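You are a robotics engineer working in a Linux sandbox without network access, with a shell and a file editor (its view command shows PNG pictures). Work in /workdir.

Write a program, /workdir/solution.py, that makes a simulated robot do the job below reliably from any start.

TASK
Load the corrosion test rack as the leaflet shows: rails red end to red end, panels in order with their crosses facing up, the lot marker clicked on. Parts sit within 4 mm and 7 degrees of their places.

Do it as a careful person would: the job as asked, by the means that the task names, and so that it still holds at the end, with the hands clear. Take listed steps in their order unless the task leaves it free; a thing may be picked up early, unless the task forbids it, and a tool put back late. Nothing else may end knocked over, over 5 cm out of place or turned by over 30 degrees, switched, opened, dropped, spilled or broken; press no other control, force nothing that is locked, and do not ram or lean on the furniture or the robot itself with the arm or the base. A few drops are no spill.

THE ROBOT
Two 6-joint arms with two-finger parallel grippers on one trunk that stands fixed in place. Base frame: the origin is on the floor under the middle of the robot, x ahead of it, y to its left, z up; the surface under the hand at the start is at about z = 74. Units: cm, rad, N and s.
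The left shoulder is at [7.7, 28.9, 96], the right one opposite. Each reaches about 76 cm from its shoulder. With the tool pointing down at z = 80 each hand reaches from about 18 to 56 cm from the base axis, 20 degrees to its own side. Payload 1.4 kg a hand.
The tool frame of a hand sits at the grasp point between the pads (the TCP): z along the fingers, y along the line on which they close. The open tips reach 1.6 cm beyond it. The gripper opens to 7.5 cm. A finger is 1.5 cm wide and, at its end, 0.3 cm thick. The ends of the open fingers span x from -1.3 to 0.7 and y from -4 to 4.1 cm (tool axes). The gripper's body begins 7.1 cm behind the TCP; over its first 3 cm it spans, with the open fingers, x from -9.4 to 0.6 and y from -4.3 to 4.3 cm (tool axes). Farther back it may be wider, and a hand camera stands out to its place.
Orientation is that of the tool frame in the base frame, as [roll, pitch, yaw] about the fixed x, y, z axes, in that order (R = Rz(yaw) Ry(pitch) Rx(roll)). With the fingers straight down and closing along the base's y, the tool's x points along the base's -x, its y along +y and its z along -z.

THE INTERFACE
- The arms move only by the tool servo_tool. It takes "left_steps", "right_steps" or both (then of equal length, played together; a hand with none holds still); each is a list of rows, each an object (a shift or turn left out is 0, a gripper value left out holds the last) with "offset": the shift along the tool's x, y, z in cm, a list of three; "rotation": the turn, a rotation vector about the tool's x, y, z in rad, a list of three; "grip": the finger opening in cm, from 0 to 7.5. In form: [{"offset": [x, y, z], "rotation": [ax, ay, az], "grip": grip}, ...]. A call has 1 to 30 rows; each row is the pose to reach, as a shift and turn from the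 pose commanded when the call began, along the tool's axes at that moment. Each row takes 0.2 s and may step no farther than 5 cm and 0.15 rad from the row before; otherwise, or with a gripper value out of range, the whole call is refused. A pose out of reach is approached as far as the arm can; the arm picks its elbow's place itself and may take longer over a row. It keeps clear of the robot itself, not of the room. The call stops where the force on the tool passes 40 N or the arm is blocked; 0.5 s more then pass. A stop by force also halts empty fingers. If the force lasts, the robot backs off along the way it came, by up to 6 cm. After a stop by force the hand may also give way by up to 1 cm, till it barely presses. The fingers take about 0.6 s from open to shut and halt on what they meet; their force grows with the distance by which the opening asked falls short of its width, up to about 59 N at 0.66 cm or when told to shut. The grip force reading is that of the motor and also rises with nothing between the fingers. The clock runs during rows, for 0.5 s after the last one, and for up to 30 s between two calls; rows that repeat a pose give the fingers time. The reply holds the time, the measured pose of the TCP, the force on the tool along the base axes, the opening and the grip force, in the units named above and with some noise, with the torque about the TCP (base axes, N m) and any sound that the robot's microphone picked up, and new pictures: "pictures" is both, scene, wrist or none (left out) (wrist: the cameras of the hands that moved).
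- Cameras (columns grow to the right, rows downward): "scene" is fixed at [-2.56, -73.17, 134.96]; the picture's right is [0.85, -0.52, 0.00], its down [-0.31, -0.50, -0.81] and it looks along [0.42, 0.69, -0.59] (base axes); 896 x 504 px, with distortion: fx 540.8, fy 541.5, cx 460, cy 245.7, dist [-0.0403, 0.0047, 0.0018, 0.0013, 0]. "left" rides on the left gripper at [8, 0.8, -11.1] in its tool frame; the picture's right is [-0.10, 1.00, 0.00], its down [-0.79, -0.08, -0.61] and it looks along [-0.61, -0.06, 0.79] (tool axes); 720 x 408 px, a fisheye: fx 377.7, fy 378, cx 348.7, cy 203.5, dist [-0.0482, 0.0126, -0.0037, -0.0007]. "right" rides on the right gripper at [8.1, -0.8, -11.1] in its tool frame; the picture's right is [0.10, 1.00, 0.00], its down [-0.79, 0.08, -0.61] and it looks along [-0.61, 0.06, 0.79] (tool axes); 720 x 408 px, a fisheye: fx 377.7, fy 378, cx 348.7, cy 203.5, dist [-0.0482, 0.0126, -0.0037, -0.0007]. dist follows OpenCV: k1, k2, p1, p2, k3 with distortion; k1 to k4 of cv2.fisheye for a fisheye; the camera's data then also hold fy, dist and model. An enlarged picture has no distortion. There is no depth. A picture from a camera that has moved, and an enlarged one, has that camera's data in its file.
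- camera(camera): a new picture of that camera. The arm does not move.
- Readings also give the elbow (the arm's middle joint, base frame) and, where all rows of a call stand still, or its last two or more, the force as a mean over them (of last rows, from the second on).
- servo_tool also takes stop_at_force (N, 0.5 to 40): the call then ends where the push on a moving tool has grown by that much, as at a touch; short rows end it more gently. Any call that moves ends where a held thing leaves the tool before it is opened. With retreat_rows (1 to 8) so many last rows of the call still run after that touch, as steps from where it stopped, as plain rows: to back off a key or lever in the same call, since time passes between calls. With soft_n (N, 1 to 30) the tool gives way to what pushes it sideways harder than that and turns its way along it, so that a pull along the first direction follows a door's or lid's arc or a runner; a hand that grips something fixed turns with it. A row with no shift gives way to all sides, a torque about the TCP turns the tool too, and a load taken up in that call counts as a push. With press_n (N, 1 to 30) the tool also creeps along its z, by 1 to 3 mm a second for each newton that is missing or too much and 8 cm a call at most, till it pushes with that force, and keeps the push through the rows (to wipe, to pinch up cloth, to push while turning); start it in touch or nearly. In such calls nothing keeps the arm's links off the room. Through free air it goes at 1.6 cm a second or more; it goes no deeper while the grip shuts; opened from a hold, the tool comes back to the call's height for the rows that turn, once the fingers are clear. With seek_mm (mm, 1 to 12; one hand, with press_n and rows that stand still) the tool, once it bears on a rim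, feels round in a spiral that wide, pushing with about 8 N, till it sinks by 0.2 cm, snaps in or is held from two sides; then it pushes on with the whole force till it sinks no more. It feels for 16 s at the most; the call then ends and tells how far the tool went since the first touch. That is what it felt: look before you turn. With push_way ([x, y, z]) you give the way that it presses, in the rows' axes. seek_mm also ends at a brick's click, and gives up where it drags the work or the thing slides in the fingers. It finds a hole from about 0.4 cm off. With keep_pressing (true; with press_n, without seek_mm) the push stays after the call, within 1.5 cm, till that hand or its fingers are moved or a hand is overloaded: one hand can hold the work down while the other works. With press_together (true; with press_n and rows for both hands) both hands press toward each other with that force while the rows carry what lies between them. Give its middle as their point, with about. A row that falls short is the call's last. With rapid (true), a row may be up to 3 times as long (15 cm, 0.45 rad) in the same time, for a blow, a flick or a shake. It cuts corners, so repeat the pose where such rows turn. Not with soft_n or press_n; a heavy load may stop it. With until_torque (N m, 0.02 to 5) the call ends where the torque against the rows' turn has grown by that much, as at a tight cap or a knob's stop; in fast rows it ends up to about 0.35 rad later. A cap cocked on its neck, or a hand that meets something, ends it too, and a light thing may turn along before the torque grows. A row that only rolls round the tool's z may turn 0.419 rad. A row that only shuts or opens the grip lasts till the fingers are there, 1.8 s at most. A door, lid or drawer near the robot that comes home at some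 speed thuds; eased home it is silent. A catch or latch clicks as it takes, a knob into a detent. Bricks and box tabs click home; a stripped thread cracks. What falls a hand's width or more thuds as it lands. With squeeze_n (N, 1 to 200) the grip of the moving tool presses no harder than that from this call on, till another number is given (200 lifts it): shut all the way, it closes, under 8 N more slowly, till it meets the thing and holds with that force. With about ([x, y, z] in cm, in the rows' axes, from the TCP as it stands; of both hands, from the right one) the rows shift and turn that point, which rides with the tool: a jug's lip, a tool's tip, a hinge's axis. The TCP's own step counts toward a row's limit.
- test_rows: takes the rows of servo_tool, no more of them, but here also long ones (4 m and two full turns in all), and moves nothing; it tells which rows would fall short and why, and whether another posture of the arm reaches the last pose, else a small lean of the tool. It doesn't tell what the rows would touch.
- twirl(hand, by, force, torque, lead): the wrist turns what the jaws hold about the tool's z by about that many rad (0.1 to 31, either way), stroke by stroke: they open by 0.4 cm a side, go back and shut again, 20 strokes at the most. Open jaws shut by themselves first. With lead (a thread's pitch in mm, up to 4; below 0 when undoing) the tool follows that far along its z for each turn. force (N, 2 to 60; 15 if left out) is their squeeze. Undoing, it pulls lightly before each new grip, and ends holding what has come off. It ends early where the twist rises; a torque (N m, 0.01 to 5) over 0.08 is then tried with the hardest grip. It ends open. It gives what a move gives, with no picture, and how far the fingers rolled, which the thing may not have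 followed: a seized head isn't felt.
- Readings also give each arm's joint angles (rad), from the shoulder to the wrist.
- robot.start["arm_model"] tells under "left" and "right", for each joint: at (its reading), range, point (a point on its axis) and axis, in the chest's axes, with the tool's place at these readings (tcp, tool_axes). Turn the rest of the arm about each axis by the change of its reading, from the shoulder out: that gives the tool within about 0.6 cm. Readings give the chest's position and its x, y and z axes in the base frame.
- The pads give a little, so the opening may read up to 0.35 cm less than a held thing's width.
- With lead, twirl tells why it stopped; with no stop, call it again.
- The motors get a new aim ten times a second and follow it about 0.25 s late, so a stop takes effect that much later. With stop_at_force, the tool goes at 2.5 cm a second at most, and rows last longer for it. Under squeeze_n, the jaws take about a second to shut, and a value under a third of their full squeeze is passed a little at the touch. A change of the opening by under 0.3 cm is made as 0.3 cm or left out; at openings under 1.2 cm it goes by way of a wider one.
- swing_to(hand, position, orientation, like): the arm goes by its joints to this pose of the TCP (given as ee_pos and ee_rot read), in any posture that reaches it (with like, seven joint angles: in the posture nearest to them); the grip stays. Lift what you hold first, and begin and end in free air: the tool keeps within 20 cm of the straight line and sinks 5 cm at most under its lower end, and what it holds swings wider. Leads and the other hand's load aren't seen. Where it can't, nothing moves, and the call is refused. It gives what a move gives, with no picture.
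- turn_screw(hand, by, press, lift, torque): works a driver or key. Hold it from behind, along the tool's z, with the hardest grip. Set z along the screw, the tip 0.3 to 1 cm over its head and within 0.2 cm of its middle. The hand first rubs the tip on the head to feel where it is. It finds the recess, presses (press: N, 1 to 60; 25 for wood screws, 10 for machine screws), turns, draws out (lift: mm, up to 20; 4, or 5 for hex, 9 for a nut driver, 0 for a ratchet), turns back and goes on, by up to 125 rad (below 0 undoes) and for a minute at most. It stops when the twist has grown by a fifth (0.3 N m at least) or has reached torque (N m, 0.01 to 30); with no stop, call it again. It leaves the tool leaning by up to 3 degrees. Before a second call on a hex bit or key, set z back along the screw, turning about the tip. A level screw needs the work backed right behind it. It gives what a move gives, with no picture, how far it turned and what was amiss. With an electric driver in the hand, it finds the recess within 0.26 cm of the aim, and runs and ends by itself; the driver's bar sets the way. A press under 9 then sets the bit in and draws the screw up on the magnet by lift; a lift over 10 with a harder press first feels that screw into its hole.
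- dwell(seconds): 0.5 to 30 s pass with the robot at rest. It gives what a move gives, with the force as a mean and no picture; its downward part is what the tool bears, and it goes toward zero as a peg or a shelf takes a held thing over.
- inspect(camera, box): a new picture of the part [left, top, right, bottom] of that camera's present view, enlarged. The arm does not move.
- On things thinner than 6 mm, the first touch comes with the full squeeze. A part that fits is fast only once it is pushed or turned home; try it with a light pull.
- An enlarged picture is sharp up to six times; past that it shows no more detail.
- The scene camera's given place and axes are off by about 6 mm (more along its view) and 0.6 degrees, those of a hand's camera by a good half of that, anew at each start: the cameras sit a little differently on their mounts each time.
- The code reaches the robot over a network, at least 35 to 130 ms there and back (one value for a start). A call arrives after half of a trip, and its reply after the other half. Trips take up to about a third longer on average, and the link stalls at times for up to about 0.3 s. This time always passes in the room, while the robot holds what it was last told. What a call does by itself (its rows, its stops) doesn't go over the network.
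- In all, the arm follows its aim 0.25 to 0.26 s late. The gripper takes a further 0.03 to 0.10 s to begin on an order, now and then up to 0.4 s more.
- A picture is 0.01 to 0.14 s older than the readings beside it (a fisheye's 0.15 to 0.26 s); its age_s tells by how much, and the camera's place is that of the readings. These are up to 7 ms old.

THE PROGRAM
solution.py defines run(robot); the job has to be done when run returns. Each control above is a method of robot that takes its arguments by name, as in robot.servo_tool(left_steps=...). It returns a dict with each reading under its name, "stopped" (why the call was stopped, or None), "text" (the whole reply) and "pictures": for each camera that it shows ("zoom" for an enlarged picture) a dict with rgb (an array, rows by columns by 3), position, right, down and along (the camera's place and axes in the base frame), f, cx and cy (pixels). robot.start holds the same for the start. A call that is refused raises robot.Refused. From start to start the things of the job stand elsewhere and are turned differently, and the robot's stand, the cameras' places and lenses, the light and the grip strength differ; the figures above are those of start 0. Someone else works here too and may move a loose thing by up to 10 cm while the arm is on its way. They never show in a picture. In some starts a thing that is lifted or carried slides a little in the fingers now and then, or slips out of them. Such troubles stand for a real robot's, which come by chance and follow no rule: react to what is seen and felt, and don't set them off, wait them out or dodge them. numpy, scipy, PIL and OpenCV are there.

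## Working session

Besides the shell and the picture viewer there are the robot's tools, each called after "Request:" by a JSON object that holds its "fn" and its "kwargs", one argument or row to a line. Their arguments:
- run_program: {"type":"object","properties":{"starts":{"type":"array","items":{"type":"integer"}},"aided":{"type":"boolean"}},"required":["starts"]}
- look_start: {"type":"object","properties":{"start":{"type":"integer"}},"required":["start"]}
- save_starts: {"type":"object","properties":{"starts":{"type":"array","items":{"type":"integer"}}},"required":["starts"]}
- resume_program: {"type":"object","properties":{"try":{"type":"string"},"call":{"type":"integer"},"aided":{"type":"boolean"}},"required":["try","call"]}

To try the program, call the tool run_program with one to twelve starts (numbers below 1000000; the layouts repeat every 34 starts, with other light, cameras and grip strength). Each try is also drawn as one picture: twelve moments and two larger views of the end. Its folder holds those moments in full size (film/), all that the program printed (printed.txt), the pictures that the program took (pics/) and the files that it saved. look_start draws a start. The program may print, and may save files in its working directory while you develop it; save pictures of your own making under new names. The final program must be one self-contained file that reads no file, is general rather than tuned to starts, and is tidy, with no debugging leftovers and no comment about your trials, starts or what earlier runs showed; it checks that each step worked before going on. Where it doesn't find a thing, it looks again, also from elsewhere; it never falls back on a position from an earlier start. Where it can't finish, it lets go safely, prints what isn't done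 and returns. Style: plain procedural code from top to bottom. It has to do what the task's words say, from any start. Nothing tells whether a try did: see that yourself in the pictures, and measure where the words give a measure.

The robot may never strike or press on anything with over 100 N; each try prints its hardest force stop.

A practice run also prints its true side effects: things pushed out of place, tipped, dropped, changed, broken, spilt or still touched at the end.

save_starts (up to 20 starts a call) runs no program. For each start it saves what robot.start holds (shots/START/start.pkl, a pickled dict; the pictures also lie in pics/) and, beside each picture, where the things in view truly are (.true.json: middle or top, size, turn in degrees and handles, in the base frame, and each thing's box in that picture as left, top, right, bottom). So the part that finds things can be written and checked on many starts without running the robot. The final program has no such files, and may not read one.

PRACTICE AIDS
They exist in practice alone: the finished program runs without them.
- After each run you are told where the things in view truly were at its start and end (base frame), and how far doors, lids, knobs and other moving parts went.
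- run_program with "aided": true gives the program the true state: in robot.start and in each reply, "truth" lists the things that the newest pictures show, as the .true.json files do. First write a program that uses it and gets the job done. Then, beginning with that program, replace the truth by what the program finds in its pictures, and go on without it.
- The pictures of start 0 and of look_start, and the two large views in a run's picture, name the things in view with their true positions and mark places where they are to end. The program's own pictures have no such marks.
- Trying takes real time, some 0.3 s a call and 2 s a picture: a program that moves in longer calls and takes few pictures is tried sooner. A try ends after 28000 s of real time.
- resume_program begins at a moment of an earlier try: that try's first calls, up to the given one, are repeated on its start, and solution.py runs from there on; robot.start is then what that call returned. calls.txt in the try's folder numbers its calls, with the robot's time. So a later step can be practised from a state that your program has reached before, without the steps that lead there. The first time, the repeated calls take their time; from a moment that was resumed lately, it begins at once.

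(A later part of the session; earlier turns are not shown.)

```bash
cd /workdir && cat src/30_arm.py src/40_motion.py
```

```text
# ---------------------------------------------------------------- arm geometry and clearance

SIDE = {'left': 1.0, 'right': -1.0}
LOWEST = np.array([-2.583, -1.535, 0.035, -1.535, 0.035, -2.059])
HIGHEST = np.array([3.019, 2.059, 3.054, 1.535, 3.106, 2.059])
SHOULDER_OUT, UPPER_ARM, FOREARM, ELBOW_BEND, WRIST, TOOL_LENGTH, TOOL_OFFSET = 2.0, 26.4, 25.22, 0.2404, 7.39, 16.65, 4.4


def arm_axis(hand):
    return np.array([6.0, 30.0 * SIDE[hand], 96.0])


def in_plane(azimuth, angle):
    """The direction at an angle from upright, in the plane of an arm."""
    return np.stack([np.sin(angle) * np.cos(azimuth), np.sin(angle) * np.sin(azimuth), np.cos(angle)], -1)


def forward(hand, joints):
    """The tool's pose, the places of shoulder, elbow, wrist and hub, and the axis of the hub."""
    q, side = np.moveaxis(np.asarray(joints, float), -1, 0), SIDE[hand]
    azimuth, pitch = -side * q[0], q[1] + q[2] + q[3]
    shoulder = arm_axis(hand) + SHOULDER_OUT * in_plane(azimuth, 0 * pitch + np.pi / 2)
    elbow = shoulder + UPPER_ARM * in_plane(azimuth, q[1])
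    wrist = elbow + FOREARM * in_plane(azimuth, q[1] + q[2] - ELBOW_BEND)
    along, inward = in_plane(azimuth, pitch), in_plane(azimuth, pitch + np.pi / 2)
    across, hub = np.cross(along, inward), wrist + WRIST * along
    swing, roll = (side * (q[4] - np.pi / 2))[..., None], (-side * q[5])[..., None]
    z = np.cos(swing) * along + np.sin(swing) * across
    x = np.cos(roll) * inward + np.sin(roll) * np.cross(z, inward)
    pose = np.zeros(pitch.shape + (4, 4))
    pose[..., :3, :] = np.stack([x, np.cross(z, x), z, hub + TOOL_LENGTH * z + TOOL_OFFSET * x], -1)
    pose[..., 3, 3] = 1
    return pose, (shoulder, elbow, wrist, hub, inward)


def solve(hand, pose):
    """The joint angles for a tool pose, and the room left to the nearest limit (below 0: out of reach)."""
    side, x, z = SIDE[hand], pose[..., :3, 0], pose[..., :3, 2]
    hub = pose[..., :3, 3] - TOOL_LENGTH * z - TOOL_OFFSET * x - arm_axis(hand)
    azimuth = np.arctan2(hub[..., 1], hub[..., 0])
    outward = in_plane(azimuth, 0 * azimuth + np.pi / 2)
    swing = np.arcsin(np.clip((z * np.cross(Z, outward)).sum(-1), -1, 1))
    pitch = np.arctan2((z * outward).sum(-1), z[..., 2]) % (2 * np.pi)
    out = np.hypot(hub[..., 0], hub[..., 1]) - SHOULDER_OUT - WRIST * np.sin(pitch)
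    up = hub[..., 2] - WRIST * np.cos(pitch)
    span = np.hypot(out, up)
    bend = np.arccos(np.clip((span ** 2 - UPPER_ARM ** 2 - FOREARM ** 2) / (2 * UPPER_ARM * FOREARM), -1, 1))
    lift = np.arctan2(out, up) - np.arctan2(FOREARM * np.sin(bend), UPPER_ARM + FOREARM * np.cos(bend))
    inward = in_plane(azimuth, pitch + np.pi / 2)
    roll = np.arctan2((x * np.cross(z, inward)).sum(-1), (x * inward).sum(-1))
    elbow = bend + ELBOW_BEND
    joints = np.stack([-side * azimuth, lift, elbow, pitch - lift - elbow, np.pi / 2 + side * swing, -side * roll], -1)
    return joints, np.minimum(np.minimum(joints - LOWEST, HIGHEST - joints).min(-1), 0.1 * (UPPER_ARM + FOREARM - span))


def hand_balls(opening):
    """Balls (x, y, z, radius) that cover a hand, with more margin the farther they are from the tips."""
    def make():
        balls, z, cuts = [], FINGER[0][0] - 0.17, np.array(FINGER[::-1]).T
        while z > -7:
            x0, x1, y0, y1 = (np.interp(z, cuts[0], row) for row in cuts[1:])
            r = (y1 - y0) / 2
            for x in np.linspace(x0 + r, x1 - r, min(4, int((x1 - x0) / (2 * r)) + 1)):
                balls += [(x, s * (opening / 2 + y0 + r), z, 1.1 * r + 0.02) for s in (-1, 1)]
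            z -= max(2.2 * r, 0.5)
        balls += [(x, y, -8.4, 2.1) for x in np.linspace(-8, -0.8, 4) for y in np.linspace(-3.6, 3.6, 4)]
        balls += [(-TOOL_OFFSET, 0, z, 3.7) for z in (-12, -15, -18)]
        return np.array(balls + [(8.8, 0, -12.1, 2.8), (5, 0, -12.8, 1.8), (1.5, 0, -13, 2)])
    return cached(('hand', round(opening, 1)), make)


def part_balls(kind, hold):
    """Balls that cover a part, in the frame that holds it."""
    if kind == 'rail':
        balls = [(x, 0, z, 0.45) for x in np.linspace(-9.6, 9.6, 13) for z in (0.4, 2.6)]
    elif kind == 'panel':
        balls = [(0, y, z, 0.25) for y in np.linspace(-2.35, 2.35, 4) for z in np.linspace(0.15, 7.35, 6)]
    elif kind == 'base':
        balls = [(x, y, z, 0.8) for x in np.linspace(-11.7, 11.7, 13) for y in (-2.5, 2.5) for z in (0.8, 2.6)]
    else:
        balls = [(0, 0, z, 1.0) for z in (-0.5, 0.5)]
    balls = np.array(balls)
    return np.column_stack([apply(hold, balls[:, :3]), balls[:, 3]])


def arm_balls(hand, joints, balls):
    """The given balls of a hand and those of its arm, in the base frame."""
    tool, (shoulder, elbow, wrist, hub, inward) = forward(hand, joints)
    links = [(shoulder + (elbow - shoulder) * t, 6) for t in (0.5, 0.75, 1)]
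    links += [(elbow + (wrist - elbow) * t, 5) for t in (0.25, 0.5, 0.75, 1)]
    links += [(hub - 5 * inward, 4.2), ((hub + wrist) / 2 - 4 * inward, 4.2)]
    centres = np.concatenate([apply(tool, balls[:, :3]), np.stack([centre for centre, _ in links], -2)], -2)
    return centres.astype(np.float32), np.concatenate([balls[:, 3], [r for _, r in links]]).astype(np.float32)


BOXES = {
    'board': [(-16, 16, -35, 35, -2, 0)] + [(x - 0.7, x + 0.7, y - 3.1, y + 3.1, 0, 1.42) for x, y in PANEL_HOLDERS]
    + [(x - 0.88, x + 0.88, -10.5, 10.5, 0, 0.72) for x in RAIL_HOLDERS],
    'base': [(-12.5, 12.5, -3.3, 3.3, 0, RACK_FLOOR), (11, 11.8, -0.4, 0.4, 0, 4.4),
             (-12.5, -9.2, -3.3, 3.3, 0, RACK_TOP), (9.2, 12.5, -3.3, 3.3, 0, RACK_TOP),
             (-12.5, 12.5, -3.3, -2.78, 0, RACK_TOP), (-12.5, 12.5, 2.78, 3.3, 0, RACK_TOP)],
    'rail': [(-10, 10, -0.4, 0.4, 0, 3)],
    'panel': [(-0.15, 0.15, -2.5, 2.5, 0, 7.5)],
    'marker': [(-0.9, 0.9, -0.9, 0.9, -1.3, 1.3)],
}


def boxes_of(kind, pose):
    """Boxes that cover a thing, each as a pose and half sizes."""
    if kind == 'leaflet':
        return [(pose @ frame(turn=0.504 * Y) @ frame((5, 0, 15)), np.array([5.2, 21.5, 15.8]))]
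    spans = np.array(BOXES[kind], float).reshape(-1, 3, 2)
    return [(pose @ frame(span.mean(1)), np.ptp(span, axis=1) / 2) for span in spans]


def obstacles(skip=()):
    boxes = [(frame((0, 0, TABLE_Z - 50)), np.array([200, 200, 50])),
             (frame((4.6, 0, 83)), np.array([12.8, 44, 3.6])), (frame((-5, 0, 130)), np.array([4, 4, 45]))]
    for name, thing in THINGS.items():
        if name not in skip and not thing['hand']:
            boxes += boxes_of(thing['kind'], thing['pose'])
    return boxes


def box_gaps(centres, radii, boxes, far=4.0):
    """For each set of balls, the gap to the nearest box, up to a limit."""
    gaps = np.full(centres.shape[:-2], far)
    low, high = centres.reshape(-1, 3).min(0) - far - radii.max(), centres.reshape(-1, 3).max(0) + far + radii.max()
    for pose, half in boxes:
        reach = np.abs(pose[:3, :3]) @ half
        if (pose[:3, 3] + reach > low).all() and (pose[:3, 3] - reach < high).all():
            pose = pose.astype(np.float32)
            out = np.abs((centres - pose[:3, 3]) @ pose[:3, :3]) - half.astype(np.float32)
            inside = np.minimum(np.maximum(np.maximum(out[..., 0], out[..., 1]), out[..., 2]), 0)
            np.maximum(out, 0, out=out)
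            gaps = np.minimum(gaps, (np.sqrt(np.einsum('...i,...i', out, out)) + inside - radii).min(-1))
    return gaps


def ball_gaps(one, other):
    """The gap between two sets of balls, each given as centres and radii; the first may be a stack."""
    a, b = one[0] - other[0][0], other[0] - other[0][0]
    squares = (a * a).sum(-1)[..., None] + (b * b).sum(-1) - 2 * a @ b.T
    return ((np.sqrt(np.maximum(squares, 0)) - other[1]).min(-1) - one[1]).min(-1)


# ---------------------------------------------------------------- moving the arms
# The readings are some millimetres and degrees off the true pose. Every picture from a hand tells
# that error at one pose, and a linear model (joint offsets, sag, a skewed tool) carries it to others.

FIX_WEIGHTS = np.array([10, 10, 10, 250, 250, 250])


class Stuck(Exception):
    """A step that cannot be done as planned."""


def note(reply):
    for hand, arm in ARMS.items():
        if hand + '_ee_pos' in reply:
            arm['read'] = frame(reply[hand + '_ee_pos'], Rotation.from_euler('xyz', reply[hand + '_ee_rot']).as_rotvec())
            arm['opening'], arm['force'] = reply[hand + '_opening'], np.array(reply[hand + '_wrist_force'])
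    carry_along()
    return reply


def error_terms(hand, read):
    _, (shoulder, elbow, wrist, hub, inward) = forward(hand, solve(hand, read)[0])
    across, z = unit(np.cross(Z, shoulder - arm_axis(hand))), read[..., :3, 2]
    axes = np.stack([0 * z + Z, across, across, across, inward, z], -2)
    points = np.stack([0 * z + arm_axis(hand), shoulder, elbow, wrist, hub, hub], -2)
    by_joint = np.swapaxes(np.concatenate([np.cross(axes, read[..., None, :3, 3] - points), axes], -1), -1, -2)
    torque = sum(np.cross(axes, place[..., None, :] - points)[..., 2] * mass * (np.arange(6) < last)
                 for place, mass, last in ((elbow, 0.5, 2), (wrist, 1.0, 3), (hub + 8 * z, 0.7, 5)))
    in_tool, in_room = np.zeros_like(by_joint), 0 * by_joint + np.diag([0.7, 0.7, 0.3, 0.004, 0.004, 0.01])
    in_tool[..., :3, :3], in_tool[..., 3:, 3:] = 0.1 * read[..., :3, :3], 0.03 * read[..., :3, :3]
    return np.concatenate([0.03 * by_joint, (by_joint * torque[..., None, :])[..., 1:5] / [3000, 2000, 400, 300], in_tool, in_room], -1)


def reading_error(hand, read):
    arm = ARMS[hand]
    distance, angle = apart(arm['fix'], read)
    return error_terms(hand, read) @ arm['model'] + arm['rest'] * np.exp(-(distance / 15) ** 2 - (angle / 0.6) ** 2)[..., None]


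def reading_doubt(hand):
    """The covariance of the error that is still left in the hand's pose."""
    terms = error_terms(hand, ARMS[hand]['read'])
    return terms @ inv(ARMS[hand]['normal']) @ terms.T + np.diag(1.5 / FIX_WEIGHTS) ** 2


def learn_error(hand, true, weight=1.0):
    arm = ARMS[hand]
    terms, error = error_terms(hand, arm['read']), change_of(arm['read'], true)
    distance, angle = apart(arm['fix'], arm['read'])
    weights = (FIX_WEIGHTS * weight * (0.3 if distance < 3 and angle < 0.1 else 1.0)) ** 2
    arm['normal'] += terms.T * weights @ terms
    arm['sum'] += terms.T * weights @ error
    arm['model'] = np.linalg.solve(arm['normal'], arm['sum'])
    arm['fix'], arm['rest'] = arm['read'], error - terms @ arm['model']
    carry_along()


def tool_pose(hand):
    return moved(ARMS[hand]['read'], reading_error(hand, ARMS[hand]['read']))


def reading_for(hand, true):
    read = true
    for _ in range(3 if true.ndim == 2 else 1):
        read = moved(true, -reading_error(hand, read))
    return read


def carry_along():
    for thing in THINGS.values():
        if thing['hand']:
            thing['pose'] = tool_pose(thing['hand']) @ thing['hold']


def load_of(hand):
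    return next((name for name, thing in THINGS.items() if thing['hand'] == hand), None)


def follow(hand, path, free=True, **options):
    """Plays a list of poses, given as readings, and keeps track of the pose that is commanded."""
    arm = ARMS[hand]
    for first in range(0, len(path), 20):
        part = np.array(path[first:first + 20])
        rows = [dict(offset=step[:3, 3].tolist(), rotation=turn_of(step).tolist()) for step in inv(arm['order']) @ part]
        reply = note(STATE['robot'].servo_tool(**{hand + '_steps': rows + rows[-1:]}, **options))
        log('  servo', hand, len(rows), reply['stopped'], reply.get('sound', ''), 'F', arm['force'], 'op', arm['opening'], 'lag', (arm['read'] - part[-1])[:3, 3], reply=reply)  #DBG
        if reply['stopped']:
            passed = np.array([pose for a, b in zip([arm['order'], *part], part) for pose in line(a, b, 0.05)])
            distances, angles = apart(passed, arm['read'])
            nearest = (distances + 10 * angles).argmin()
            arm['order'] = passed[nearest] if distances[nearest] < 0.6 and angles[nearest] < 0.03 else arm['read']
            return reply
        arm['order'] = part[-1]
    if free:
        take_up_lag(hand, 0.08)
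    return reply


def take_up_lag(hand, share):
    arm = ARMS[hand]
    arm['order'] = moved(arm['order'], share * change_of(arm['order'], arm['read']))


def line(start, goal, step=1.5):
    change = change_of(start, goal)
    count = int(max(1, np.ceil(norm(change[:3]) / step), np.ceil(norm(change[3:]) / min(0.08, step / 10))))
    return [moved(start, change * (k + 1) / count) for k in range(count)]


def move_line(hand, goal, step=1.5, **options):
    return follow(hand, line(ARMS[hand]['order'], reading_for(hand, goal), step), **options)


def set_grip(hand, opening, rows=2, **options):
    steps = [dict(grip=float(np.clip(opening, 0, 7.5)))] * rows
    reply = note(STATE['robot'].servo_tool(**{hand + '_steps': steps}, **options))
    log('grip', hand, opening, reply['stopped'], reply.get('sound'), 'op', ARMS[hand]['opening'], 'F', ARMS[hand]['force'], reply[hand + '_gripper_force'], reply=reply)  #DBG
    return reply


def carried_balls(hand):
    name, balls = load_of(hand), hand_balls(ARMS[hand]['opening'])
    return np.vstack([balls, part_balls(THINGS[name]['kind'], THINGS[name]['hold'])]) if name else balls


def free_space(hand, joints):
    """The gap between an arm, with its load, and all else, for a stack of joint angles."""
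    other = OTHER[hand]
    own = arm_balls(hand, joints, carried_balls(hand))
    others = arm_balls(other, solve(other, tool_pose(other))[0], carried_balls(other))
    gaps = box_gaps(*own, obstacles())
    near = (norm(own[0] - others[0][0], axis=-1).min(-1) < 30) | (ball_gaps(own, (others[0][-9:], others[1][-9:])) < 5)
    if near.any():
        gaps[near] = np.minimum(gaps[near], ball_gaps((own[0][near], own[1]), others))
    hub = forward(hand, joints)[1][3] - arm_axis(hand)
    return np.minimum(gaps, (hub * in_plane(-SIDE[hand] * joints[..., 0], 0 * joints[..., 0] + np.pi / 2)).sum(-1) - 10)


def route(hand, start, goal):
    """Joint angles to pass through on a clear way from start to goal, or None."""
    ends = np.array([start, goal])
    end_gaps, end_places = free_space(hand, ends), forward(hand, ends)[0][:, :3, 3]
    share = np.linspace(0, 1, 12, endpoint=False)[:, None]
    for noise in (0, 0.15, 0.3, 0.3, 0.5, 0.5, 0.7):
        count = 50 if noise else 1
        vias = start + (goal - start) * np.sort(RANDOM.uniform(0, 1, (count, 2, 1)), 1)
        vias += noise * (RANDOM.normal(size=(count, 1, 6)) + 0.4 * RANDOM.normal(size=(count, 2, 6))) * [0.5, 1, 1, 1, 0.7, 0.7]
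        vias = np.clip(vias - noise * np.array([0, 0.7, 0, 0, 0, 0]), LOWEST + [0.1, 0.1, 0.4, 0.1, 0.3, 0.1], HIGHEST - 0.1)
        if not noise:
            vias = start + (goal - start) * np.array([[[1 / 3], [2 / 3]]])
        corners = np.concatenate([np.tile(start, (count, 1, 1)), vias, np.tile(goal, (count, 1, 1))], 1)
        joints = (corners[:, :-1, None] + np.diff(corners, axis=1)[:, :, None] * share).reshape(count, -1, 6)
        places = forward(hand, joints)[0][..., :3, 3]
        needed = np.minimum((end_gaps - 0.2 + 0.12 * norm(places[:, :, None] - end_places, axis=-1)).min(-1), 2.5)
        clear = (free_space(hand, joints) >= needed).all(1)
        if clear.any():
            best = corners[clear][norm(np.diff(corners[clear], axis=1), axis=-1).sum(1).argmin()]
            return best if noise else ends
    return None


def travel(hand, goal):
    """Takes the tool to a pose through free air."""
    start, (end, room) = solve(hand, tool_pose(hand))[0], solve(hand, goal)
    corners = route(hand, start, end) if room > -0.02 else None
    if corners is None:
        raise Stuck('no clear way for the %s hand' % hand)
    ends = np.array([solve(hand, ARMS[hand]['order'])[0], solve(hand, reading_for(hand, goal))[0]])
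    corners = corners + np.linspace(ends[0] - start, ends[1] - end, len(corners))
    corners[1:] = np.clip(corners[1:], LOWEST + [0.02, 0.02, 0.3, 0.02, 0.02, 0.02], HIGHEST - 0.02)
    path = []
    for here, there in zip(corners, corners[1:]):
        count = 2
        while True:
            poses = forward(hand, np.linspace(here, there, count))[0]
            distances, angles = apart(poses[:-1], poses[1:])
            if distances.max() < 3.2 and angles.max() < 0.12:
                break
            count += 1
        path += list(poses[1:]) + [poses[-1]]
    reply = follow(hand, path)
    if apart(ARMS[hand]['read'], path[-1])[0] > 2.5:
        raise Stuck('the %s hand stopped on its way: %s' % (hand, reply['stopped']))
```

```bash
cd /workdir && cat src/50_vision.py src/60_find.py
```

```text
# ---------------------------------------------------------------- fitting the model to pictures

def given_pose(picture):
    left, _, right = np.linalg.svd(np.array([picture['right'], picture['down'], picture['along']]).T)
    pose = frame(picture['position'])
    pose[:3, :3] = left @ right
    return pose


def robot_bodies():
    """The robot as it hides things from a camera."""
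    bodies = [dict(name='robot', shape=shape('chest'), pose=np.eye(4), camera='')]
    for hand in HANDS:
        tool, opening = tool_pose(hand), round(ARMS[hand]['opening'], 1)
        bodies += [dict(name='robot', shape=shape(kind, opening), pose=tool, camera=hand) for kind in ('fingers', 'palm')]
        joints = [arm_axis(hand) - 10 * Z, *forward(hand, solve(hand, tool)[0])[1][:4], apply(tool, [(-TOOL_OFFSET, 0, -12)])[0]]
        for a, b, length, radius in zip(joints, joints[1:], (10, 26, 25, 7, 5), (5, 5, 4.5, 4.5, 3.5)):
            way = unit(b - a)
            pose = from_axes(unit(np.cross(way, (1, 2, 3))), way, a)
            bodies.append(dict(name='robot', shape=shape('link', length, radius), pose=pose, camera=hand))
    return bodies


def make_view(camera, picture, pose):
    rgb = np.ascontiguousarray(picture['rgb'])
    zoomed = not picture.get('model')
    return dict(camera=camera, rgb=rgb, smooth=cv2.GaussianBlur(rgb.astype(np.float32), (0, 0), 0.7), size=np.array(rgb.shape[1::-1]),
                focal=np.array([picture['f'], picture.get('fy', picture['f'])]),
                centre=np.array([picture['cx'], picture['cy']]) - 0.5 * zoomed,
                dist=np.zeros(5) if zoomed else np.array(picture['dist'], float),
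                fisheye=picture.get('model') == 'fisheye', pose=pose, robot=robot_bodies(), maps={})


def project(view, points):
    """The pixels of points; those that the lens cannot show land far outside the picture."""
    x, y, z = np.moveaxis((points - view['pose'][:3, 3]) @ view['pose'][:3, :3], -1, 0)
    k, radius = view['dist'], np.maximum(np.hypot(x, y), 1e-9)
    angle = np.arctan2(radius, z)
    if view['fisheye']:
        scale = angle * np.polyval([*k[::-1], 1], angle ** 2) / radius
        x, y = x * scale, y * scale
    else:
        x, y = x / np.maximum(z, 1e-3), y / np.maximum(z, 1e-3)
        r2 = x * x + y * y
        scale = np.polyval([k[4], k[1], k[0], 1], r2)
        x, y = x * scale + 2 * k[2] * x * y + k[3] * (r2 + 2 * x * x), y * scale + k[2] * (r2 + 2 * y * y) + 2 * k[3] * x * y
    pixels = np.stack([x, y], -1) * view['focal'] + view['centre']
    pixels[angle > (0.9 if k.any() and not view['fisheye'] else 1.3)] = -1e4
    return pixels


def rays_of(view, pixels):
    flat = (np.asarray(pixels, float) - view['centre']) / view['focal']
    undistort = cv2.fisheye.undistortPoints if view['fisheye'] else cv2.undistortPoints
    flat = undistort(flat.reshape(-1, 1, 2), np.eye(3), view['dist'])[:, 0]
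    return unit(np.column_stack([flat, np.ones(len(flat))])) @ view['pose'][:3, :3].T


def inside(view, pixels, rim=3):
    return ((pixels > rim) & (pixels < view['size'] - 1 - rim)).all(-1)


def sample(image, pixels):
    columns = np.clip(np.rint(pixels[..., 0]), 0, image.shape[1] - 1).astype(int)
    return image[np.clip(np.rint(pixels[..., 1]), 0, image.shape[0] - 1).astype(int), columns]


def cast(origin, rays, bodies):
    """For each ray the first hit: its depth, the normal and paint there, and the number of the body."""
    depth, normal = np.full(len(rays), 1e9), np.zeros((len(rays), 3))
    paint, owner = np.full(len(rays), '', 'U6'), np.full(len(rays), -1)
    for number, body in enumerate(bodies):
        turn = body['pose'][:3, :3]
        start, ways = (origin - body['pose'][:3, 3]) @ turn, rays @ turn
        for solid in body['shape']['solids']:
            middle, planes = solid['middle'] - start, solid['planes']
            along = ways @ middle
            near = np.nonzero((middle @ middle - along * along < solid['radius'] ** 2) & (along > -solid['radius']))[0]
            if len(near):
                slope = ways[near] @ planes[:, :3].T
                cross = -(planes[:, 3] + planes[:, :3] @ start) / np.where(np.abs(slope) < 1e-9, 1e-9, slope)
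                entry = np.where(slope <= -1e-9, cross, -1e9)
                face, entry = entry.argmax(1), entry.max(1)
                hit = (entry < np.where(slope > -1e-9, cross, 1e9).min(1)) & (entry > 0) & (entry < depth[near])
                near = near[hit]
                depth[near], normal[near], paint[near], owner[near] = entry[hit], planes[face[hit], :3] @ turn.T, solid['paint'], number
    return depth, normal, paint, owner


def scene_of(view, movers=()):
    """All bodies in a view, beginning with the movers."""
    names = [body['name'] for body in movers]
    return list(movers) + [body for body in list(THINGS.values()) + view['robot'] if body['name'] not in names]


def visible_edges(view, movers):
    """Points on the movers' edges that show in a view, the edges' normals in the picture, and their owners."""
    origin, bodies, focal = view['pose'][:3, 3], scene_of(view, movers), view['focal'][0]
    points = np.vstack([apply(body['pose'], body['shape']['points']) for body in movers])
    ways = np.vstack([body['shape']['ways'] @ body['pose'][:3, :3].T for body in movers])
    owners = np.concatenate([np.full(len(body['shape']['points']), k) for k, body in enumerate(movers)])
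    rays, depth = unit(points - origin), norm(points - origin, axis=1)
    aside = np.cross(rays, ways)
    keep = np.nonzero(inside(view, project(view, points)) & (norm(aside, axis=1) > 0.15))[0]
    if len(keep) > 2500:
        keep = keep[RANDOM.uniform(size=len(keep)) < np.maximum(focal / depth[keep] / 15, 2500 / len(keep))]
    keep = keep[cast(origin, rays[keep], bodies)[0] > depth[keep] - 0.03]
    a, b = (cast(origin, unit(rays[keep] + s * unit(aside[keep]) / focal), bodies) for s in (1.5, -1.5))
    differs = (a[2] != b[2]) | ((a[1] * b[1]).sum(1) < 0.85) | (np.abs(a[0] - b[0]) > 0.5 + depth[keep] * 15 / focal)
    keep = keep[differs & (np.minimum(a[0], b[0]) > depth[keep] * (1 - 8 / focal) - 0.1)]
    along = unit(project(view, points[keep] + 0.01 * ways[keep]) - project(view, points[keep]))
    return points[keep], along[:, ::-1] * [-1, 1], owners[keep]


def edge_map(view, blur):
    """How near each pixel is to an edge, for twelve directions of the edge's normal."""
    if blur not in view['maps']:
        light = np.log(cv2.GaussianBlur(view['smooth'], (0, 0), max(0.5, blur / 4)) + 40)
        gx, gy = cv2.Sobel(light, cv2.CV_32F, 1, 0) / 8, cv2.Sobel(light, cv2.CV_32F, 0, 1) / 8
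        xx, xy, yy = (np.einsum('ijk,ijk->ij', a, b) for a, b in ((gx, gx), (gx, gy), (gy, gy)))
        shrink, layers = max(1, int(blur // 2)), []
        if shrink > 2:
            xx, xy, yy = (cv2.resize(a, None, fx=0.5, fy=0.5, interpolation=cv2.INTER_AREA) for a in (xx, xy, yy))
        for angle in np.arange(12) * np.pi / 12:
            across = (xx + yy) / 2 + (xx - yy) * float(np.cos(2 * angle) / 2) + xy * float(np.sin(2 * angle))
            edge = np.maximum(np.sqrt(np.abs(across)) - 2.5 * np.sqrt(np.abs(xx + yy - across)), 0) ** 2
            edge = cv2.resize(edge / (edge + 0.0004), (view['size'] // shrink).tolist(), interpolation=cv2.INTER_AREA)
            layers.append(cv2.GaussianBlur(edge, (0, 0), blur / shrink))
        view['maps'][blur] = np.array(layers)
    return view['maps'][blur]


def edge_score(view, blur, pixels, normals):
    layers = edge_map(view, blur)
    limit = np.array(layers.shape[:0:-1])
    cells = np.clip((pixels + 0.5) * (limit / view['size']), 0, limit - 1).astype(int)
    return layers[np.rint(np.arctan2(normals[..., 1], normals[..., 0]) * 12 / np.pi).astype(int) % 12, cells[..., 1], cells[..., 0]]


def edge_peaks(view, pixels, normals, reach):
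    """Along each normal: where the picture's edges lie, and how clear they are."""
    steps, profile = np.arange(-reach - 2, reach + 3), 0
    for aside in range(-2, 3):
        spots = ((pixels + aside * normals[:, ::-1] * [-1, 1])[:, None] + steps[:, None] * normals[:, None]).astype(np.float32)
        profile = profile + cv2.remap(view['smooth'], spots, None, cv2.INTER_LINEAR, borderMode=cv2.BORDER_REPLICATE) / 5
    slope = norm(profile[:, 2:] - profile[:, :-2], axis=2)
    before, here, after = slope[:, :-2], slope[:, 1:-1], slope[:, 2:]
    contrast, peak = (here / (profile[:, 2:-2].mean(2) + 40)) ** 2, (here > before) & (here >= after)
    places = steps[2:-2] + peak * 0.5 * (before - after) / np.minimum(before - 2 * here + after, -1e-6)
    return places, peak * contrast / (contrast + 0.0036)


def pixel_motion(view, points, pivot):
    """The pixels of points, and how they move with a shift and a turn about the pivot."""
    pixels = project(view, points)
    by_shift = np.stack([(project(view, points + 1e-3 * axis) - pixels) / 1e-3 for axis in (X, Y, Z)], -1)
    return pixels, np.concatenate([by_shift, np.cross((points - pivot)[:, None], by_shift)], -1)


def about(pivot, change):
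    return moved(frame(pivot), change) @ frame(-pivot)


def coarse_search(view, points, normals, pivot, doubt):
    """The likeliest change within the doubt, from random tries on ever sharper edge maps."""
    some = RANDOM.permutation(len(points))[:400]
    pixels, motion = pixel_motion(view, points[some], pivot)
    across = np.einsum('ni,nij->nj', normals[some], motion)
    spread = np.sqrt(np.einsum('ni,ij,nj->n', across, doubt, across).mean())
    tries = RANDOM.multivariate_normal(np.zeros(6), doubt, int(np.clip(250 * spread, 500, 5000)))
    tries[0] = 0
    for blur in (12, 8, 5, 3, 2):
        if blur < max(0.8 * spread, 2.5):
            spots = pixels + (tries @ motion.reshape(-1, 6).T).reshape(len(tries), -1, 2)
            cost = np.einsum('ni,ij,nj->n', tries, inv(doubt), tries)
            best = tries[np.argsort(-edge_score(view, blur, spots, normals[some]).mean(1) * (1 - 0.004 * cost))[:40]]
            near = inv(across.T @ across / len(some) / (0.35 * blur) ** 2 + 4 * inv(doubt))
            tries = np.vstack([best, np.repeat(best, 40, 0) + RANDOM.multivariate_normal(np.zeros(6), (near + near.T) / 2, 1600)])
    return tries[0]


def fit(views, movers, pivot, doubt, search=True):
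    """The motion that lays the movers' edges on those in the views.

    Also gives, for each mover, the share of its edges that were found and how many points showed,
    and the doubt (a covariance of shift and turn about the pivot) that is left."""
    change, counts, found = np.zeros(6), np.zeros(len(movers)), np.zeros(len(movers))
    seen = [(view, *visible_edges(view, movers)) for view in views]
    seen = [entry for entry in seen if len(entry[1]) > 5]
    if not seen:
        return np.eye(4), found, counts, doubt
    if search:
        change = coarse_search(*seen[0][:3], pivot, doubt)
    for width in (3, 2, 1.4, 1):
        terms = []
        for view, points, normals, owners in seen:
            pixels, motion = pixel_motion(view, apply(about(pivot, change), points), pivot + change[:3])
            reach = width * (1 if view['dist'].any() else np.sqrt(width))
            terms.append((np.einsum('ni,nij->nj', normals, motion), *edge_peaks(view, pixels, normals, int(3 * reach + 1)), reach, owners))
        step = np.zeros(6)
        for _ in range(4):
            normal, found = 15 * inv(doubt), np.zeros(len(movers))
            pull = -normal @ change
            for across, places, clarity, reach, owners in terms:
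                match = clarity * np.exp(-0.5 * ((places - (across @ step)[:, None]) / reach) ** 2)
                total = match.sum(1)
                normal = normal + across.T * (total / (total + 0.2)) @ across
                pull = pull + across.T @ ((match * places).sum(1) / (total + 0.2))
                found += np.bincount(owners, match.max(1), len(movers))
            step = np.linalg.solve(normal, pull)
        change = change + step
    counts = sum(np.bincount(entry[3], minlength=len(movers)) for entry in seen)
    return about(pivot, change), found / np.maximum(counts, 1), counts, 15 * inv(normal)


def doubt_of(shifts, turns, axes=np.eye(4)):
    """A covariance of shift and turn, from deviations along the axes of a pose."""
    turn = np.kron(np.eye(2), axes[:3, :3])
    return turn @ np.diag(np.concatenate([shifts * np.ones(3), turns * np.ones(3)]) ** 2) @ turn.T


# ---------------------------------------------------------------- finding things

# Colours as the mean and spread of log(R/G), log(B/G) and the log of the brightest channel.
COLOURS = (('wood', 0.12, -0.25, 5.5, 0.04, 0.05, 0.17), ('wood', 0.02, -0.2, 5.58, 0.025, 0.05, 0.02),
           ('pale', 0.06, -0.1, 5.2, 0.045, 0.06, 0.25), ('pale', 0.0, 0.0, 5.3, 0.035, 0.045, 0.3),
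           ('dark', 0.04, -0.05, 4.3, 0.06, 0.1, 0.28), ('red', 0.85, -0.02, 5.35, 0.25, 0.1, 0.3),
           ('orange', 0.53, -0.56, 5.3, 0.13, 0.17, 0.25), ('yellow', 0.2, -0.85, 5.3, 0.07, 0.25, 0.2),
           ('green', -0.28, -0.46, 5.0, 0.14, 0.12, 0.3), ('blue', -0.18, 0.36, 5.3, 0.1, 0.14, 0.35))
PAINTS = {'wood': ['wood'], 'white': ['pale'], 'grey': ['pale', 'dark'], 'red': ['red'], 'orange': ['orange'],
          'zinc': ['pale'], 'copper': ['orange'], 'black': ['dark'], 'blue': ['blue'], 'yellow': ['yellow'],
          'green': ['green'], 'paper': ['pale'], 'table': ['blue']}
# For each kind: the middle of its telling colour, and the ways it can rest (a turn and the height of its origin).
KEY_POINTS = {'base': (-11, 0, 2.9), 'rail': (-8.6, 0, 2.2), 'panel': (0, 0, 3.75), 'marker': (0, 0, 0)}
RESTS = {'base': [(0 * X, 0)],
         'rail': [(0 * X, 0), (np.pi / 2 * X, 0.4), (-np.pi / 2 * X, 0.4), (np.pi * X, 3)],
         'panel': [(np.pi / 2 * Y, 0.15), (-np.pi / 2 * Y, 0.15)],
         'marker': [(np.pi / 2 * Y, 0.9), (0 * X, 1.3)]}


def kind_of(name):
    return 'rail' if name in RAILS else 'panel' if name in PANELS else name


def new_thing(name, pose):
    return dict(name=name, kind=kind_of(name), shape=shape(kind_of(name)), pose=pose, hand=None, seated=False, votes=0.0, sure=False)


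def colour_numbers(rgb):
    red, green, blue = np.moveaxis(np.log(rgb.astype(np.float32) + 12), -1, 0)
    values = (red - green, blue - green, np.maximum(np.maximum(red, green), blue))
    costs = [sum(((value - row[1 + k]) / row[4 + k]) ** 2 + 2 * float(np.log(row[4 + k])) for k, value in enumerate(values))
             for row in COLOURS]
    return np.argmin(costs, 0)


def painted(view, paint):
    """Which pixels have the colour of a paint."""
    if 'colours' not in view:
        view['colours'] = colour_numbers(view['smooth'])
    return np.isin([row[0] for row in COLOURS], PAINTS.get(paint, []))[view['colours']]


def spots_of(thing):
    """Points on a thing's surface, with their normals and paints."""
    def make():
        found, corners = [], thing['shape']['points']
        for origin in 100 * unit(np.array(block(-1, 1, -1.1, 1.1, -1.2, 1.2) + list(np.eye(3)) + list(-np.eye(3)))):
< truncated lines 271-282 >
...s), unit(points - origin)
    facing = (normals @ thing['pose'][:3, :3].T * rays).sum(1) < -0.2
    return pixels, facing & inside(view, pixels) & (cast(origin, rays, scene_of(view, [thing]))[0] > norm(points - origin, axis=1) - 0.1)


def paint_share(views, thing):
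    """The share of the thing's visible surface that has its colour, and how many points of it show."""
    points, normals, paints = spots_of(thing)
    right = []
    for view in views:
        pixels, seen = showing(view, thing, points, normals)
        right += [sample(painted(view, paint), pixels[seen & (paints == paint)]) for paint in set(paints)]
    right = np.concatenate(right)
    return right.sum() / max(len(right), 1), len(right)


def ground(points):
    """The height of the board or the table under points."""
    local = apply(inv(THINGS['board']['pose']), points)
    return np.where((np.abs(local[..., 0]) < 16) & (np.abs(local[..., 1]) < 35), BOARD_Z, TABLE_Z)


def on_plane(view, pixels, height):
    rays, origin = rays_of(view, pixels), view['pose'][:3, 3]
    return origin + rays * ((height - origin[2]) / np.minimum(rays[:, 2], -1e-3))[:, None]


def pixel_grid(view, step):
    return np.stack(np.meshgrid(*(np.arange(step // 2, size, step) for size in view['size'])), -1)


def evidence(view, paints):
    """How far off the known things are in each pixel, and for each paint how strongly a pixel speaks for
    a new thing: fully where it has that colour unaccounted for, by half where something known has it too."""
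    grid, bodies = pixel_grid(view, 3), scene_of(view)
    depth, _, paint, owner = cast(view['pose'][:3, 3], rays_of(view, grid.reshape(-1, 2)), bodies)
    paint = np.where(paint == 'coat', np.array([body['name'] for body in bodies])[owner], paint)
    local = apply(inv(THINGS['board']['pose']), on_plane(view, grid.reshape(-1, 2), BOARD_Z))
    paint = np.where(owner < 0, np.where((np.abs(local[:, :2]) > (32, 52)).any(1), 'paper', 'table'), paint)

    def enlarged(values):
        return cv2.resize(values.reshape(grid.shape[:2]).astype(np.float32), view['size'].tolist(), interpolation=cv2.INTER_NEAREST)

    maps = {'depth': enlarged(depth)}
    for own in paints:
        alike = [other for other in PAINTS if set(PAINTS[other]) & set(PAINTS[own])] + ['dark', 'paper']
        maps[own] = painted(view, own) * (1 - 0.5 * cv2.dilate(enlarged(np.isin(paint, alike)), np.ones((3, 3))))
    return maps


def colour_scores(views, evidences, thing, poses):
    """How well each pose of a thing accounts for the colours in the views, for the worst of its paints."""
    points, normals, paints = spots_of(thing)
    places, normals = apply(poses, points), normals @ np.swapaxes(poses[:, :3, :3], 1, 2)
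    credit, weight = ({paint: 0 for paint in set(paints)} for _ in range(2))
    for view, maps in zip(views, evidences):
        pixels, rays = project(view, places), places - view['pose'][:3, 3]
        seen = inside(view, pixels) & ((normals * unit(rays)).sum(-1) < -0.1) & (sample(maps['depth'], pixels) > norm(rays, axis=-1) - 1)
        for paint in credit:
            own = paints == paint
            credit[paint] += (seen[:, own] * sample(maps[paint], pixels[:, own])).mean(1)
            weight[paint] += seen[:, own].mean(1)
    return np.prod([(credit[paint] + 0.02) / (weight[paint] + 0.08) for paint in credit], 0) ** (1 / len(credit))


def guesses(views, thing):
    """Resting poses of a thing that would account for colours that nothing else does, the best first."""
    paints = spots_of(thing)[2]
    key_paint, key = 'red' if 'red' in paints else paints[0], KEY_POINTS[thing['kind']]
    evidences, found = [evidence(view, set(paints)) for view in views], []
    offsets = np.array([(0, 0, 0)] + [(r * np.cos(a), r * np.sin(a), 0) for r in (0.4, 1.0) for a in np.arange(5) * 1.257 + r])
    for view, maps in zip(views, evidences):
        blobs = cv2.morphologyEx((maps[key_paint] > 0.9).astype(np.uint8), cv2.MORPH_OPEN, np.ones((3, 3)))
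        _, _, stats, middles = cv2.connectedComponentsWithStats(blobs)
        for blob in np.argsort(-stats[1:, 4])[:5] + 1:
            for turn, height in RESTS[thing['kind']]:
                poses = frame(turn=np.radians(np.arange(0, 360, 3))[:, None] * Z) @ frame(height * Z, turn)
                keys = apply(poses, [key])[:, 0]
                for floor in (BOARD_Z, TABLE_Z):
                    anchor = on_plane(view, middles[[blob]], floor + keys[0, 2])[0]
                    tries = (frame(anchor - keys + offsets[:, None]) @ poses).reshape(-1, 4, 4)
                    tries = tries[ground(apply(tries, [thing['shape']['points'].mean(0)]))[:, 0] == floor]
                    if len(tries):
                        tries = tries[np.argsort(-colour_scores([view], [maps], thing, tries))[:60]]
                        found.append(tries[colour_scores(views, evidences, thing, tries).argmax()])
    if thing['kind'] == 'rail':
        found += [THINGS['board']['pose'] @ frame(x * X, turn * Z) for x in RAIL_HOLDERS for turn in (np.pi / 2, -np.pi / 2)]
    scores = colour_scores(views, evidences, thing, np.array(found)) if found else []
    return [(scores[k], found[k]) for k in np.argsort(scores)[::-1] if scores[k] > 0.4]


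def adjust(views, thing, shift, turn, tilt=0.002):
    """Fits a resting thing to views, within a doubt; returns how well its edges and colours match."""
    group = [thing] + [other for other in THINGS.values() if other['seated'] and thing['kind'] == 'base']
    middle = apply(thing['pose'], [thing['shape']['points'].mean(0)])[0]
    doubt = doubt_of(np.array([shift, shift, max(0.03, 3 * tilt)]), np.array([tilt, tilt, turn]))
    motion, found, counts, _ = fit(views, group, middle, doubt)
    for member in group:
        member['pose'] = motion @ member['pose']
    return found[0] * min(1, counts[0] / 25)


def sharpest_first(views, thing):
    """The views that show a thing, beginning with the one that shows most of it."""
    points, normals, _ = spots_of(thing)
    worth = [showing(view, thing, points, normals)[1].sum() ** 2 * min(view['focal'][0] / norm((view['pose'] - thing['pose'])[:3, 3]), 25)
             for view in views]
    return [views[k] for k in np.argsort(worth)[::-1] if worth[k] > 0]


def spot(name, views):
    """Searches views for a thing that lies loose, and enters it if it is there."""
    THINGS.pop(name, None)
    tried, best = [], (0, None)
    for _, pose in guesses(views, new_thing(name, None)):
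        if len(tried) < (3 if best[1] else 6) and not any(apart(pose, other)[0] < 0.7 and apart(pose, other)[1] < 0.08 for other in tried):
            tried.append(pose)
            thing = new_thing(name, pose)
            useful = sharpest_first(views, thing)[:3]
            turn = {'marker': 0.3, 'panel': 0.12}.get(thing['kind'], 0.04)
            adjust(useful, thing, 0.4, turn)
            edges = adjust(useful, thing, 0.15, turn / 2)
            if 0.25 < edges < 0.58 and not best[1]:
                tilted = dict(thing)
                adjust(useful, tilted, 0.4, turn, 0.15)
                tilted_edges = adjust(useful, tilted, 0.2, turn / 2, 0.06)
                if tilted_edges > edges + 0.12:
                    thing, edges = tilted, tilted_edges
            colours, count = paint_share(useful, thing) if useful else (0, 0)
            colours *= min(1, count / 40)
            log('   guess', name, _, thing['pose'][:3, 3], thing['pose'][:3, 2], 'edges', edges, 'colours', colours)  #DBG
            if edges > 0.5 and colours > 0.55 and edges + colours / 2 > best[0]:
                best = (edges + colours / 2, thing)
    if best[1]:
        THINGS[name] = best[1]
    return bool(best[1])


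def spot_in_holders(views):
    """Enters the panels that stand in the holders of the board."""
    missing = [name for name in PANELS if name not in THINGS]
    poses = [THINGS['board']['pose'] @ frame((x, y, 0)) for x, y in PANEL_HOLDERS]
    poses = [pose for pose in poses if all(apart(pose, thing['pose'])[0] > 2 for thing in THINGS.values())]
    if missing and poses:
        shares = np.array([[paint_share(views, new_thing(name, pose)) for pose in poses] for name in missing])
        shares = shares[..., 0] * np.minimum(shares[..., 1] / 30, 1)
        for row, column in zip(*linear_sum_assignment(-shares)):
            thing = new_thing(missing[row], poses[column])
            useful = sharpest_first(views, thing)[:3]
            if shares[row, column] > 0.5 and adjust(useful, dict(thing), 0.15, 0.02, 0.02) > 0.45:
                THINGS[missing[row]] = thing
            log('   holder', missing[row], shares[row, column], missing[row] in THINGS)  #DBG


def line_contrast(view, thing, points, across, normals):
    """How clearly a thin line runs through points on a thing; None if the view cannot tell."""
    pixels, seen = showing(view, thing, points, normals)
    sideways = project(view, apply(thing['pose'], points + across)) - pixels
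    along = unit(project(view, apply(thing['pose'], points + 0.1 * np.cross(across, normals))) - pixels)
    seen &= np.abs(along[:, 0] * sideways[:, 1] - along[:, 1] * sideways[:, 0]) > 1.8
    if seen.sum() < 6:
        return None
    spots = pixels[seen, None] + np.linspace(-1.6, 1.6, 17)[:, None] * sideways[seen, None]
    light = np.log(cv2.remap(view['smooth'], spots.astype(np.float32), None, cv2.INTER_LINEAR).sum(-1) + 30)
    ridge = np.median(light[:, 5:-5] - (light[:, :-10] + light[:, 10:]) / 2, 0)
    return max(-ridge.min(), ridge.max() if thing['kind'] == 'panel' else 0)


def read_marks(views, thing):
    """Turns the model of a panel or of the marker round where its cross or groove says so."""
    if thing['kind'] == 'marker':
        normals = in_plane(np.arange(32) * np.pi / 16, np.full(32, np.pi / 2))
        lines, turns = (0.89 * normals - 0.2 * Z, np.tile(0.16 * Z, (32, 1)), normals), [np.eye(4), frame(turn=np.pi * X)]
    elif thing['kind'] == 'panel':
        arms = np.array([(0, y * t, 1.875 * t) for y in (-1.2, 1.2) for t in np.linspace(-0.9, 0.9, 10)])
        lines = (arms + (0.15, 0, 4.78), 0.3 * unit(np.cross(arms, X)), np.tile(X, (20, 1)))
        turns = [np.eye(4), frame(turn=np.pi * Z), frame(7.5 * Z, np.pi * X), frame(7.5 * Z, np.pi * Y)]
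    else:
        return
    votes = thing['votes'] + np.zeros(len(turns))
    for view in views:
        contrasts = [line_contrast(view, dict(thing, pose=thing['pose'] @ turn), *lines) for turn in turns]
        log('   marks', thing['name'], [c and round(float(c), 3) for c in contrasts])  #DBG
        votes += [0 if contrast is None else np.clip((contrast - 0.04) / 0.03, -1, 2) for contrast in contrasts]
    upright = [0.5 * (thing['kind'] == 'panel') * (thing['pose'] @ turn)[2, 2] for turn in turns]
    best = int(np.argmax(votes + upright))
    thing['pose'], thing['votes'] = thing['pose'] @ turns[best], votes[np.arange(len(turns)) ^ best]
    thing['sure'] = -np.diff(np.sort(votes + upright)[::-1])[0] > 0.8
    if thing['hand']:
        thing['hold'] = thing['hold'] @ turns[best]


def align_camera(view, doubt, pivot=None, still=None):
    """Corrects a view's pose by the things that stand still; returns how well they match."""
    still = still or [thing for thing in THINGS.values() if not thing['hand'] and thing['kind'] != 'leaflet']
    for shrink in (1, 9):
        motion, found, counts, _ = fit([view], still, view['pose'][:3, 3] if pivot is None else pivot, doubt / shrink)
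        for body in [view] + [body for body in view['robot'] if body['camera'] == view['camera']]:
            body['pose'] = inv(motion) @ body['pose']
    return found @ counts / max(counts.sum(), 200)


def spot_board(views):
    """Finds the board by its wood colour, then by its edges and holders."""
    face = np.array([(x, y, 0) for x in np.linspace(-14.5, 14.5, 7) for y in np.linspace(-33.5, 33.5, 13)])
    rim = [(x, y, 0) for x in np.linspace(-17.5, 17.5, 9) for y in (-37, 37)]
    rim = np.array(rim + [(x, y, 0) for x in (-18, 18) for y in np.linspace(-35, 35, 15)])
    maps = [cv2.GaussianBlur(painted(view, 'wood') - 0.8 * painted(view, 'table'), (0, 0), 3) for view in views]
    tries = RANDOM.uniform((20, -45, -np.pi / 2), (70, 45, np.pi / 2), (6000, 3))
    for noise in (3, 1.5, 0.7, 0.3, 0.15):
        poses, scores = frame(tries * (1, 1, 0) + BOARD_Z * Z, tries * Z), 0
        for view, wood in zip(views, maps):
            for points, sign in ((face, 1), (rim, -1)):
                pixels = project(view, apply(poses, points))
                scores = scores + sign * (sample(wood, pixels) * inside(view, pixels)).sum(1) * (1 if view['fisheye'] else 2)
        best = tries[np.argsort(-scores)[:20]]
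        tries = np.repeat(best, 40, 0) + RANDOM.normal(size=(800, 3)) * (noise, noise, noise / 30)
    results = []
    for half_turn in (0, np.pi):
        THINGS['board'] = new_thing('board', frame((*best[0, :2], BOARD_Z), (best[0, 2] + half_turn) * Z))
        adjust(views[:1], THINGS['board'], 1.0, 0.03)
        matches = [align_camera(dict(view, camera=None), doubt_of(0.8, 0.04 if view['fisheye'] else 0.012)) for view in views]
        results.append((np.mean(sorted(matches)[-2:]), THINGS.pop('board')))
    match, board = max(results, key=lambda result: result[0])
    log('board', [round(float(result[0]), 2) for result in results], board['pose'][:3, 3], turn_of(board['pose']))  #DBG
    if match > 0.5:
        THINGS['board'] = new_thing('board', frame((*board['pose'][:2, 3], BOARD_Z), turn_of(board['pose']) * Z))
    return match > 0.5


def spot_leaflet(views):
    """Finds where the leaflet stands, so that the arms keep clear of it."""
    face = np.array([(0.551 * z, y, z) for z in np.linspace(0.7, 25.8, 8) for y in np.linspace(-20.3, 20.3, 12)])
    rim = np.array([(0.551 * z, y, z) for z in np.linspace(0, 20, 8) for y in (-22, 22)] + [(-1, y, 0) for y in np.linspace(-20, 20, 20)])
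    maps = [cv2.GaussianBlur(painted(view, 'paper') - 1.0 * (painted(view, 'table') | painted(view, 'wood')), (0, 0), 2) for view in views]
    tries = RANDOM.uniform((16, -20, -0.35), (32, 20, 0.35), (3000, 3))
    for noise in (1.5, 0.7, 0.3, 0.15):
        poses, scores = THINGS['board']['pose'] @ frame(tries * (1, 1, 0) + (TABLE_Z - BOARD_Z) * Z, tries * Z), 0
        for view, paper in zip(views, maps):
            for points, sign in ((face, 1), (rim, -1)):
                pixels = project(view, apply(poses, points))
                scores = scores + sign * (sample(paper, pixels) * inside(view, pixels)).sum(1)
        best = np.argsort(-scores)[:20]
        tries = np.repeat(tries[best], 30, 0) + RANDOM.normal(size=(600, 3)) * (noise, noise, noise / 20)
    THINGS['leaflet'] = new_thing('leaflet', poses[best[0]])
    match = [adjust(views, THINGS['leaflet'], shift, shift / 25) for shift in (1.0, 0.4)][-1]
    log('leaflet', match, (inv(THINGS['board']['pose']) @ THINGS['leaflet']['pose'])[:3, 3], turn_of(THINGS['leaflet']['pose']))  #DBG
    return match > 0.45
```

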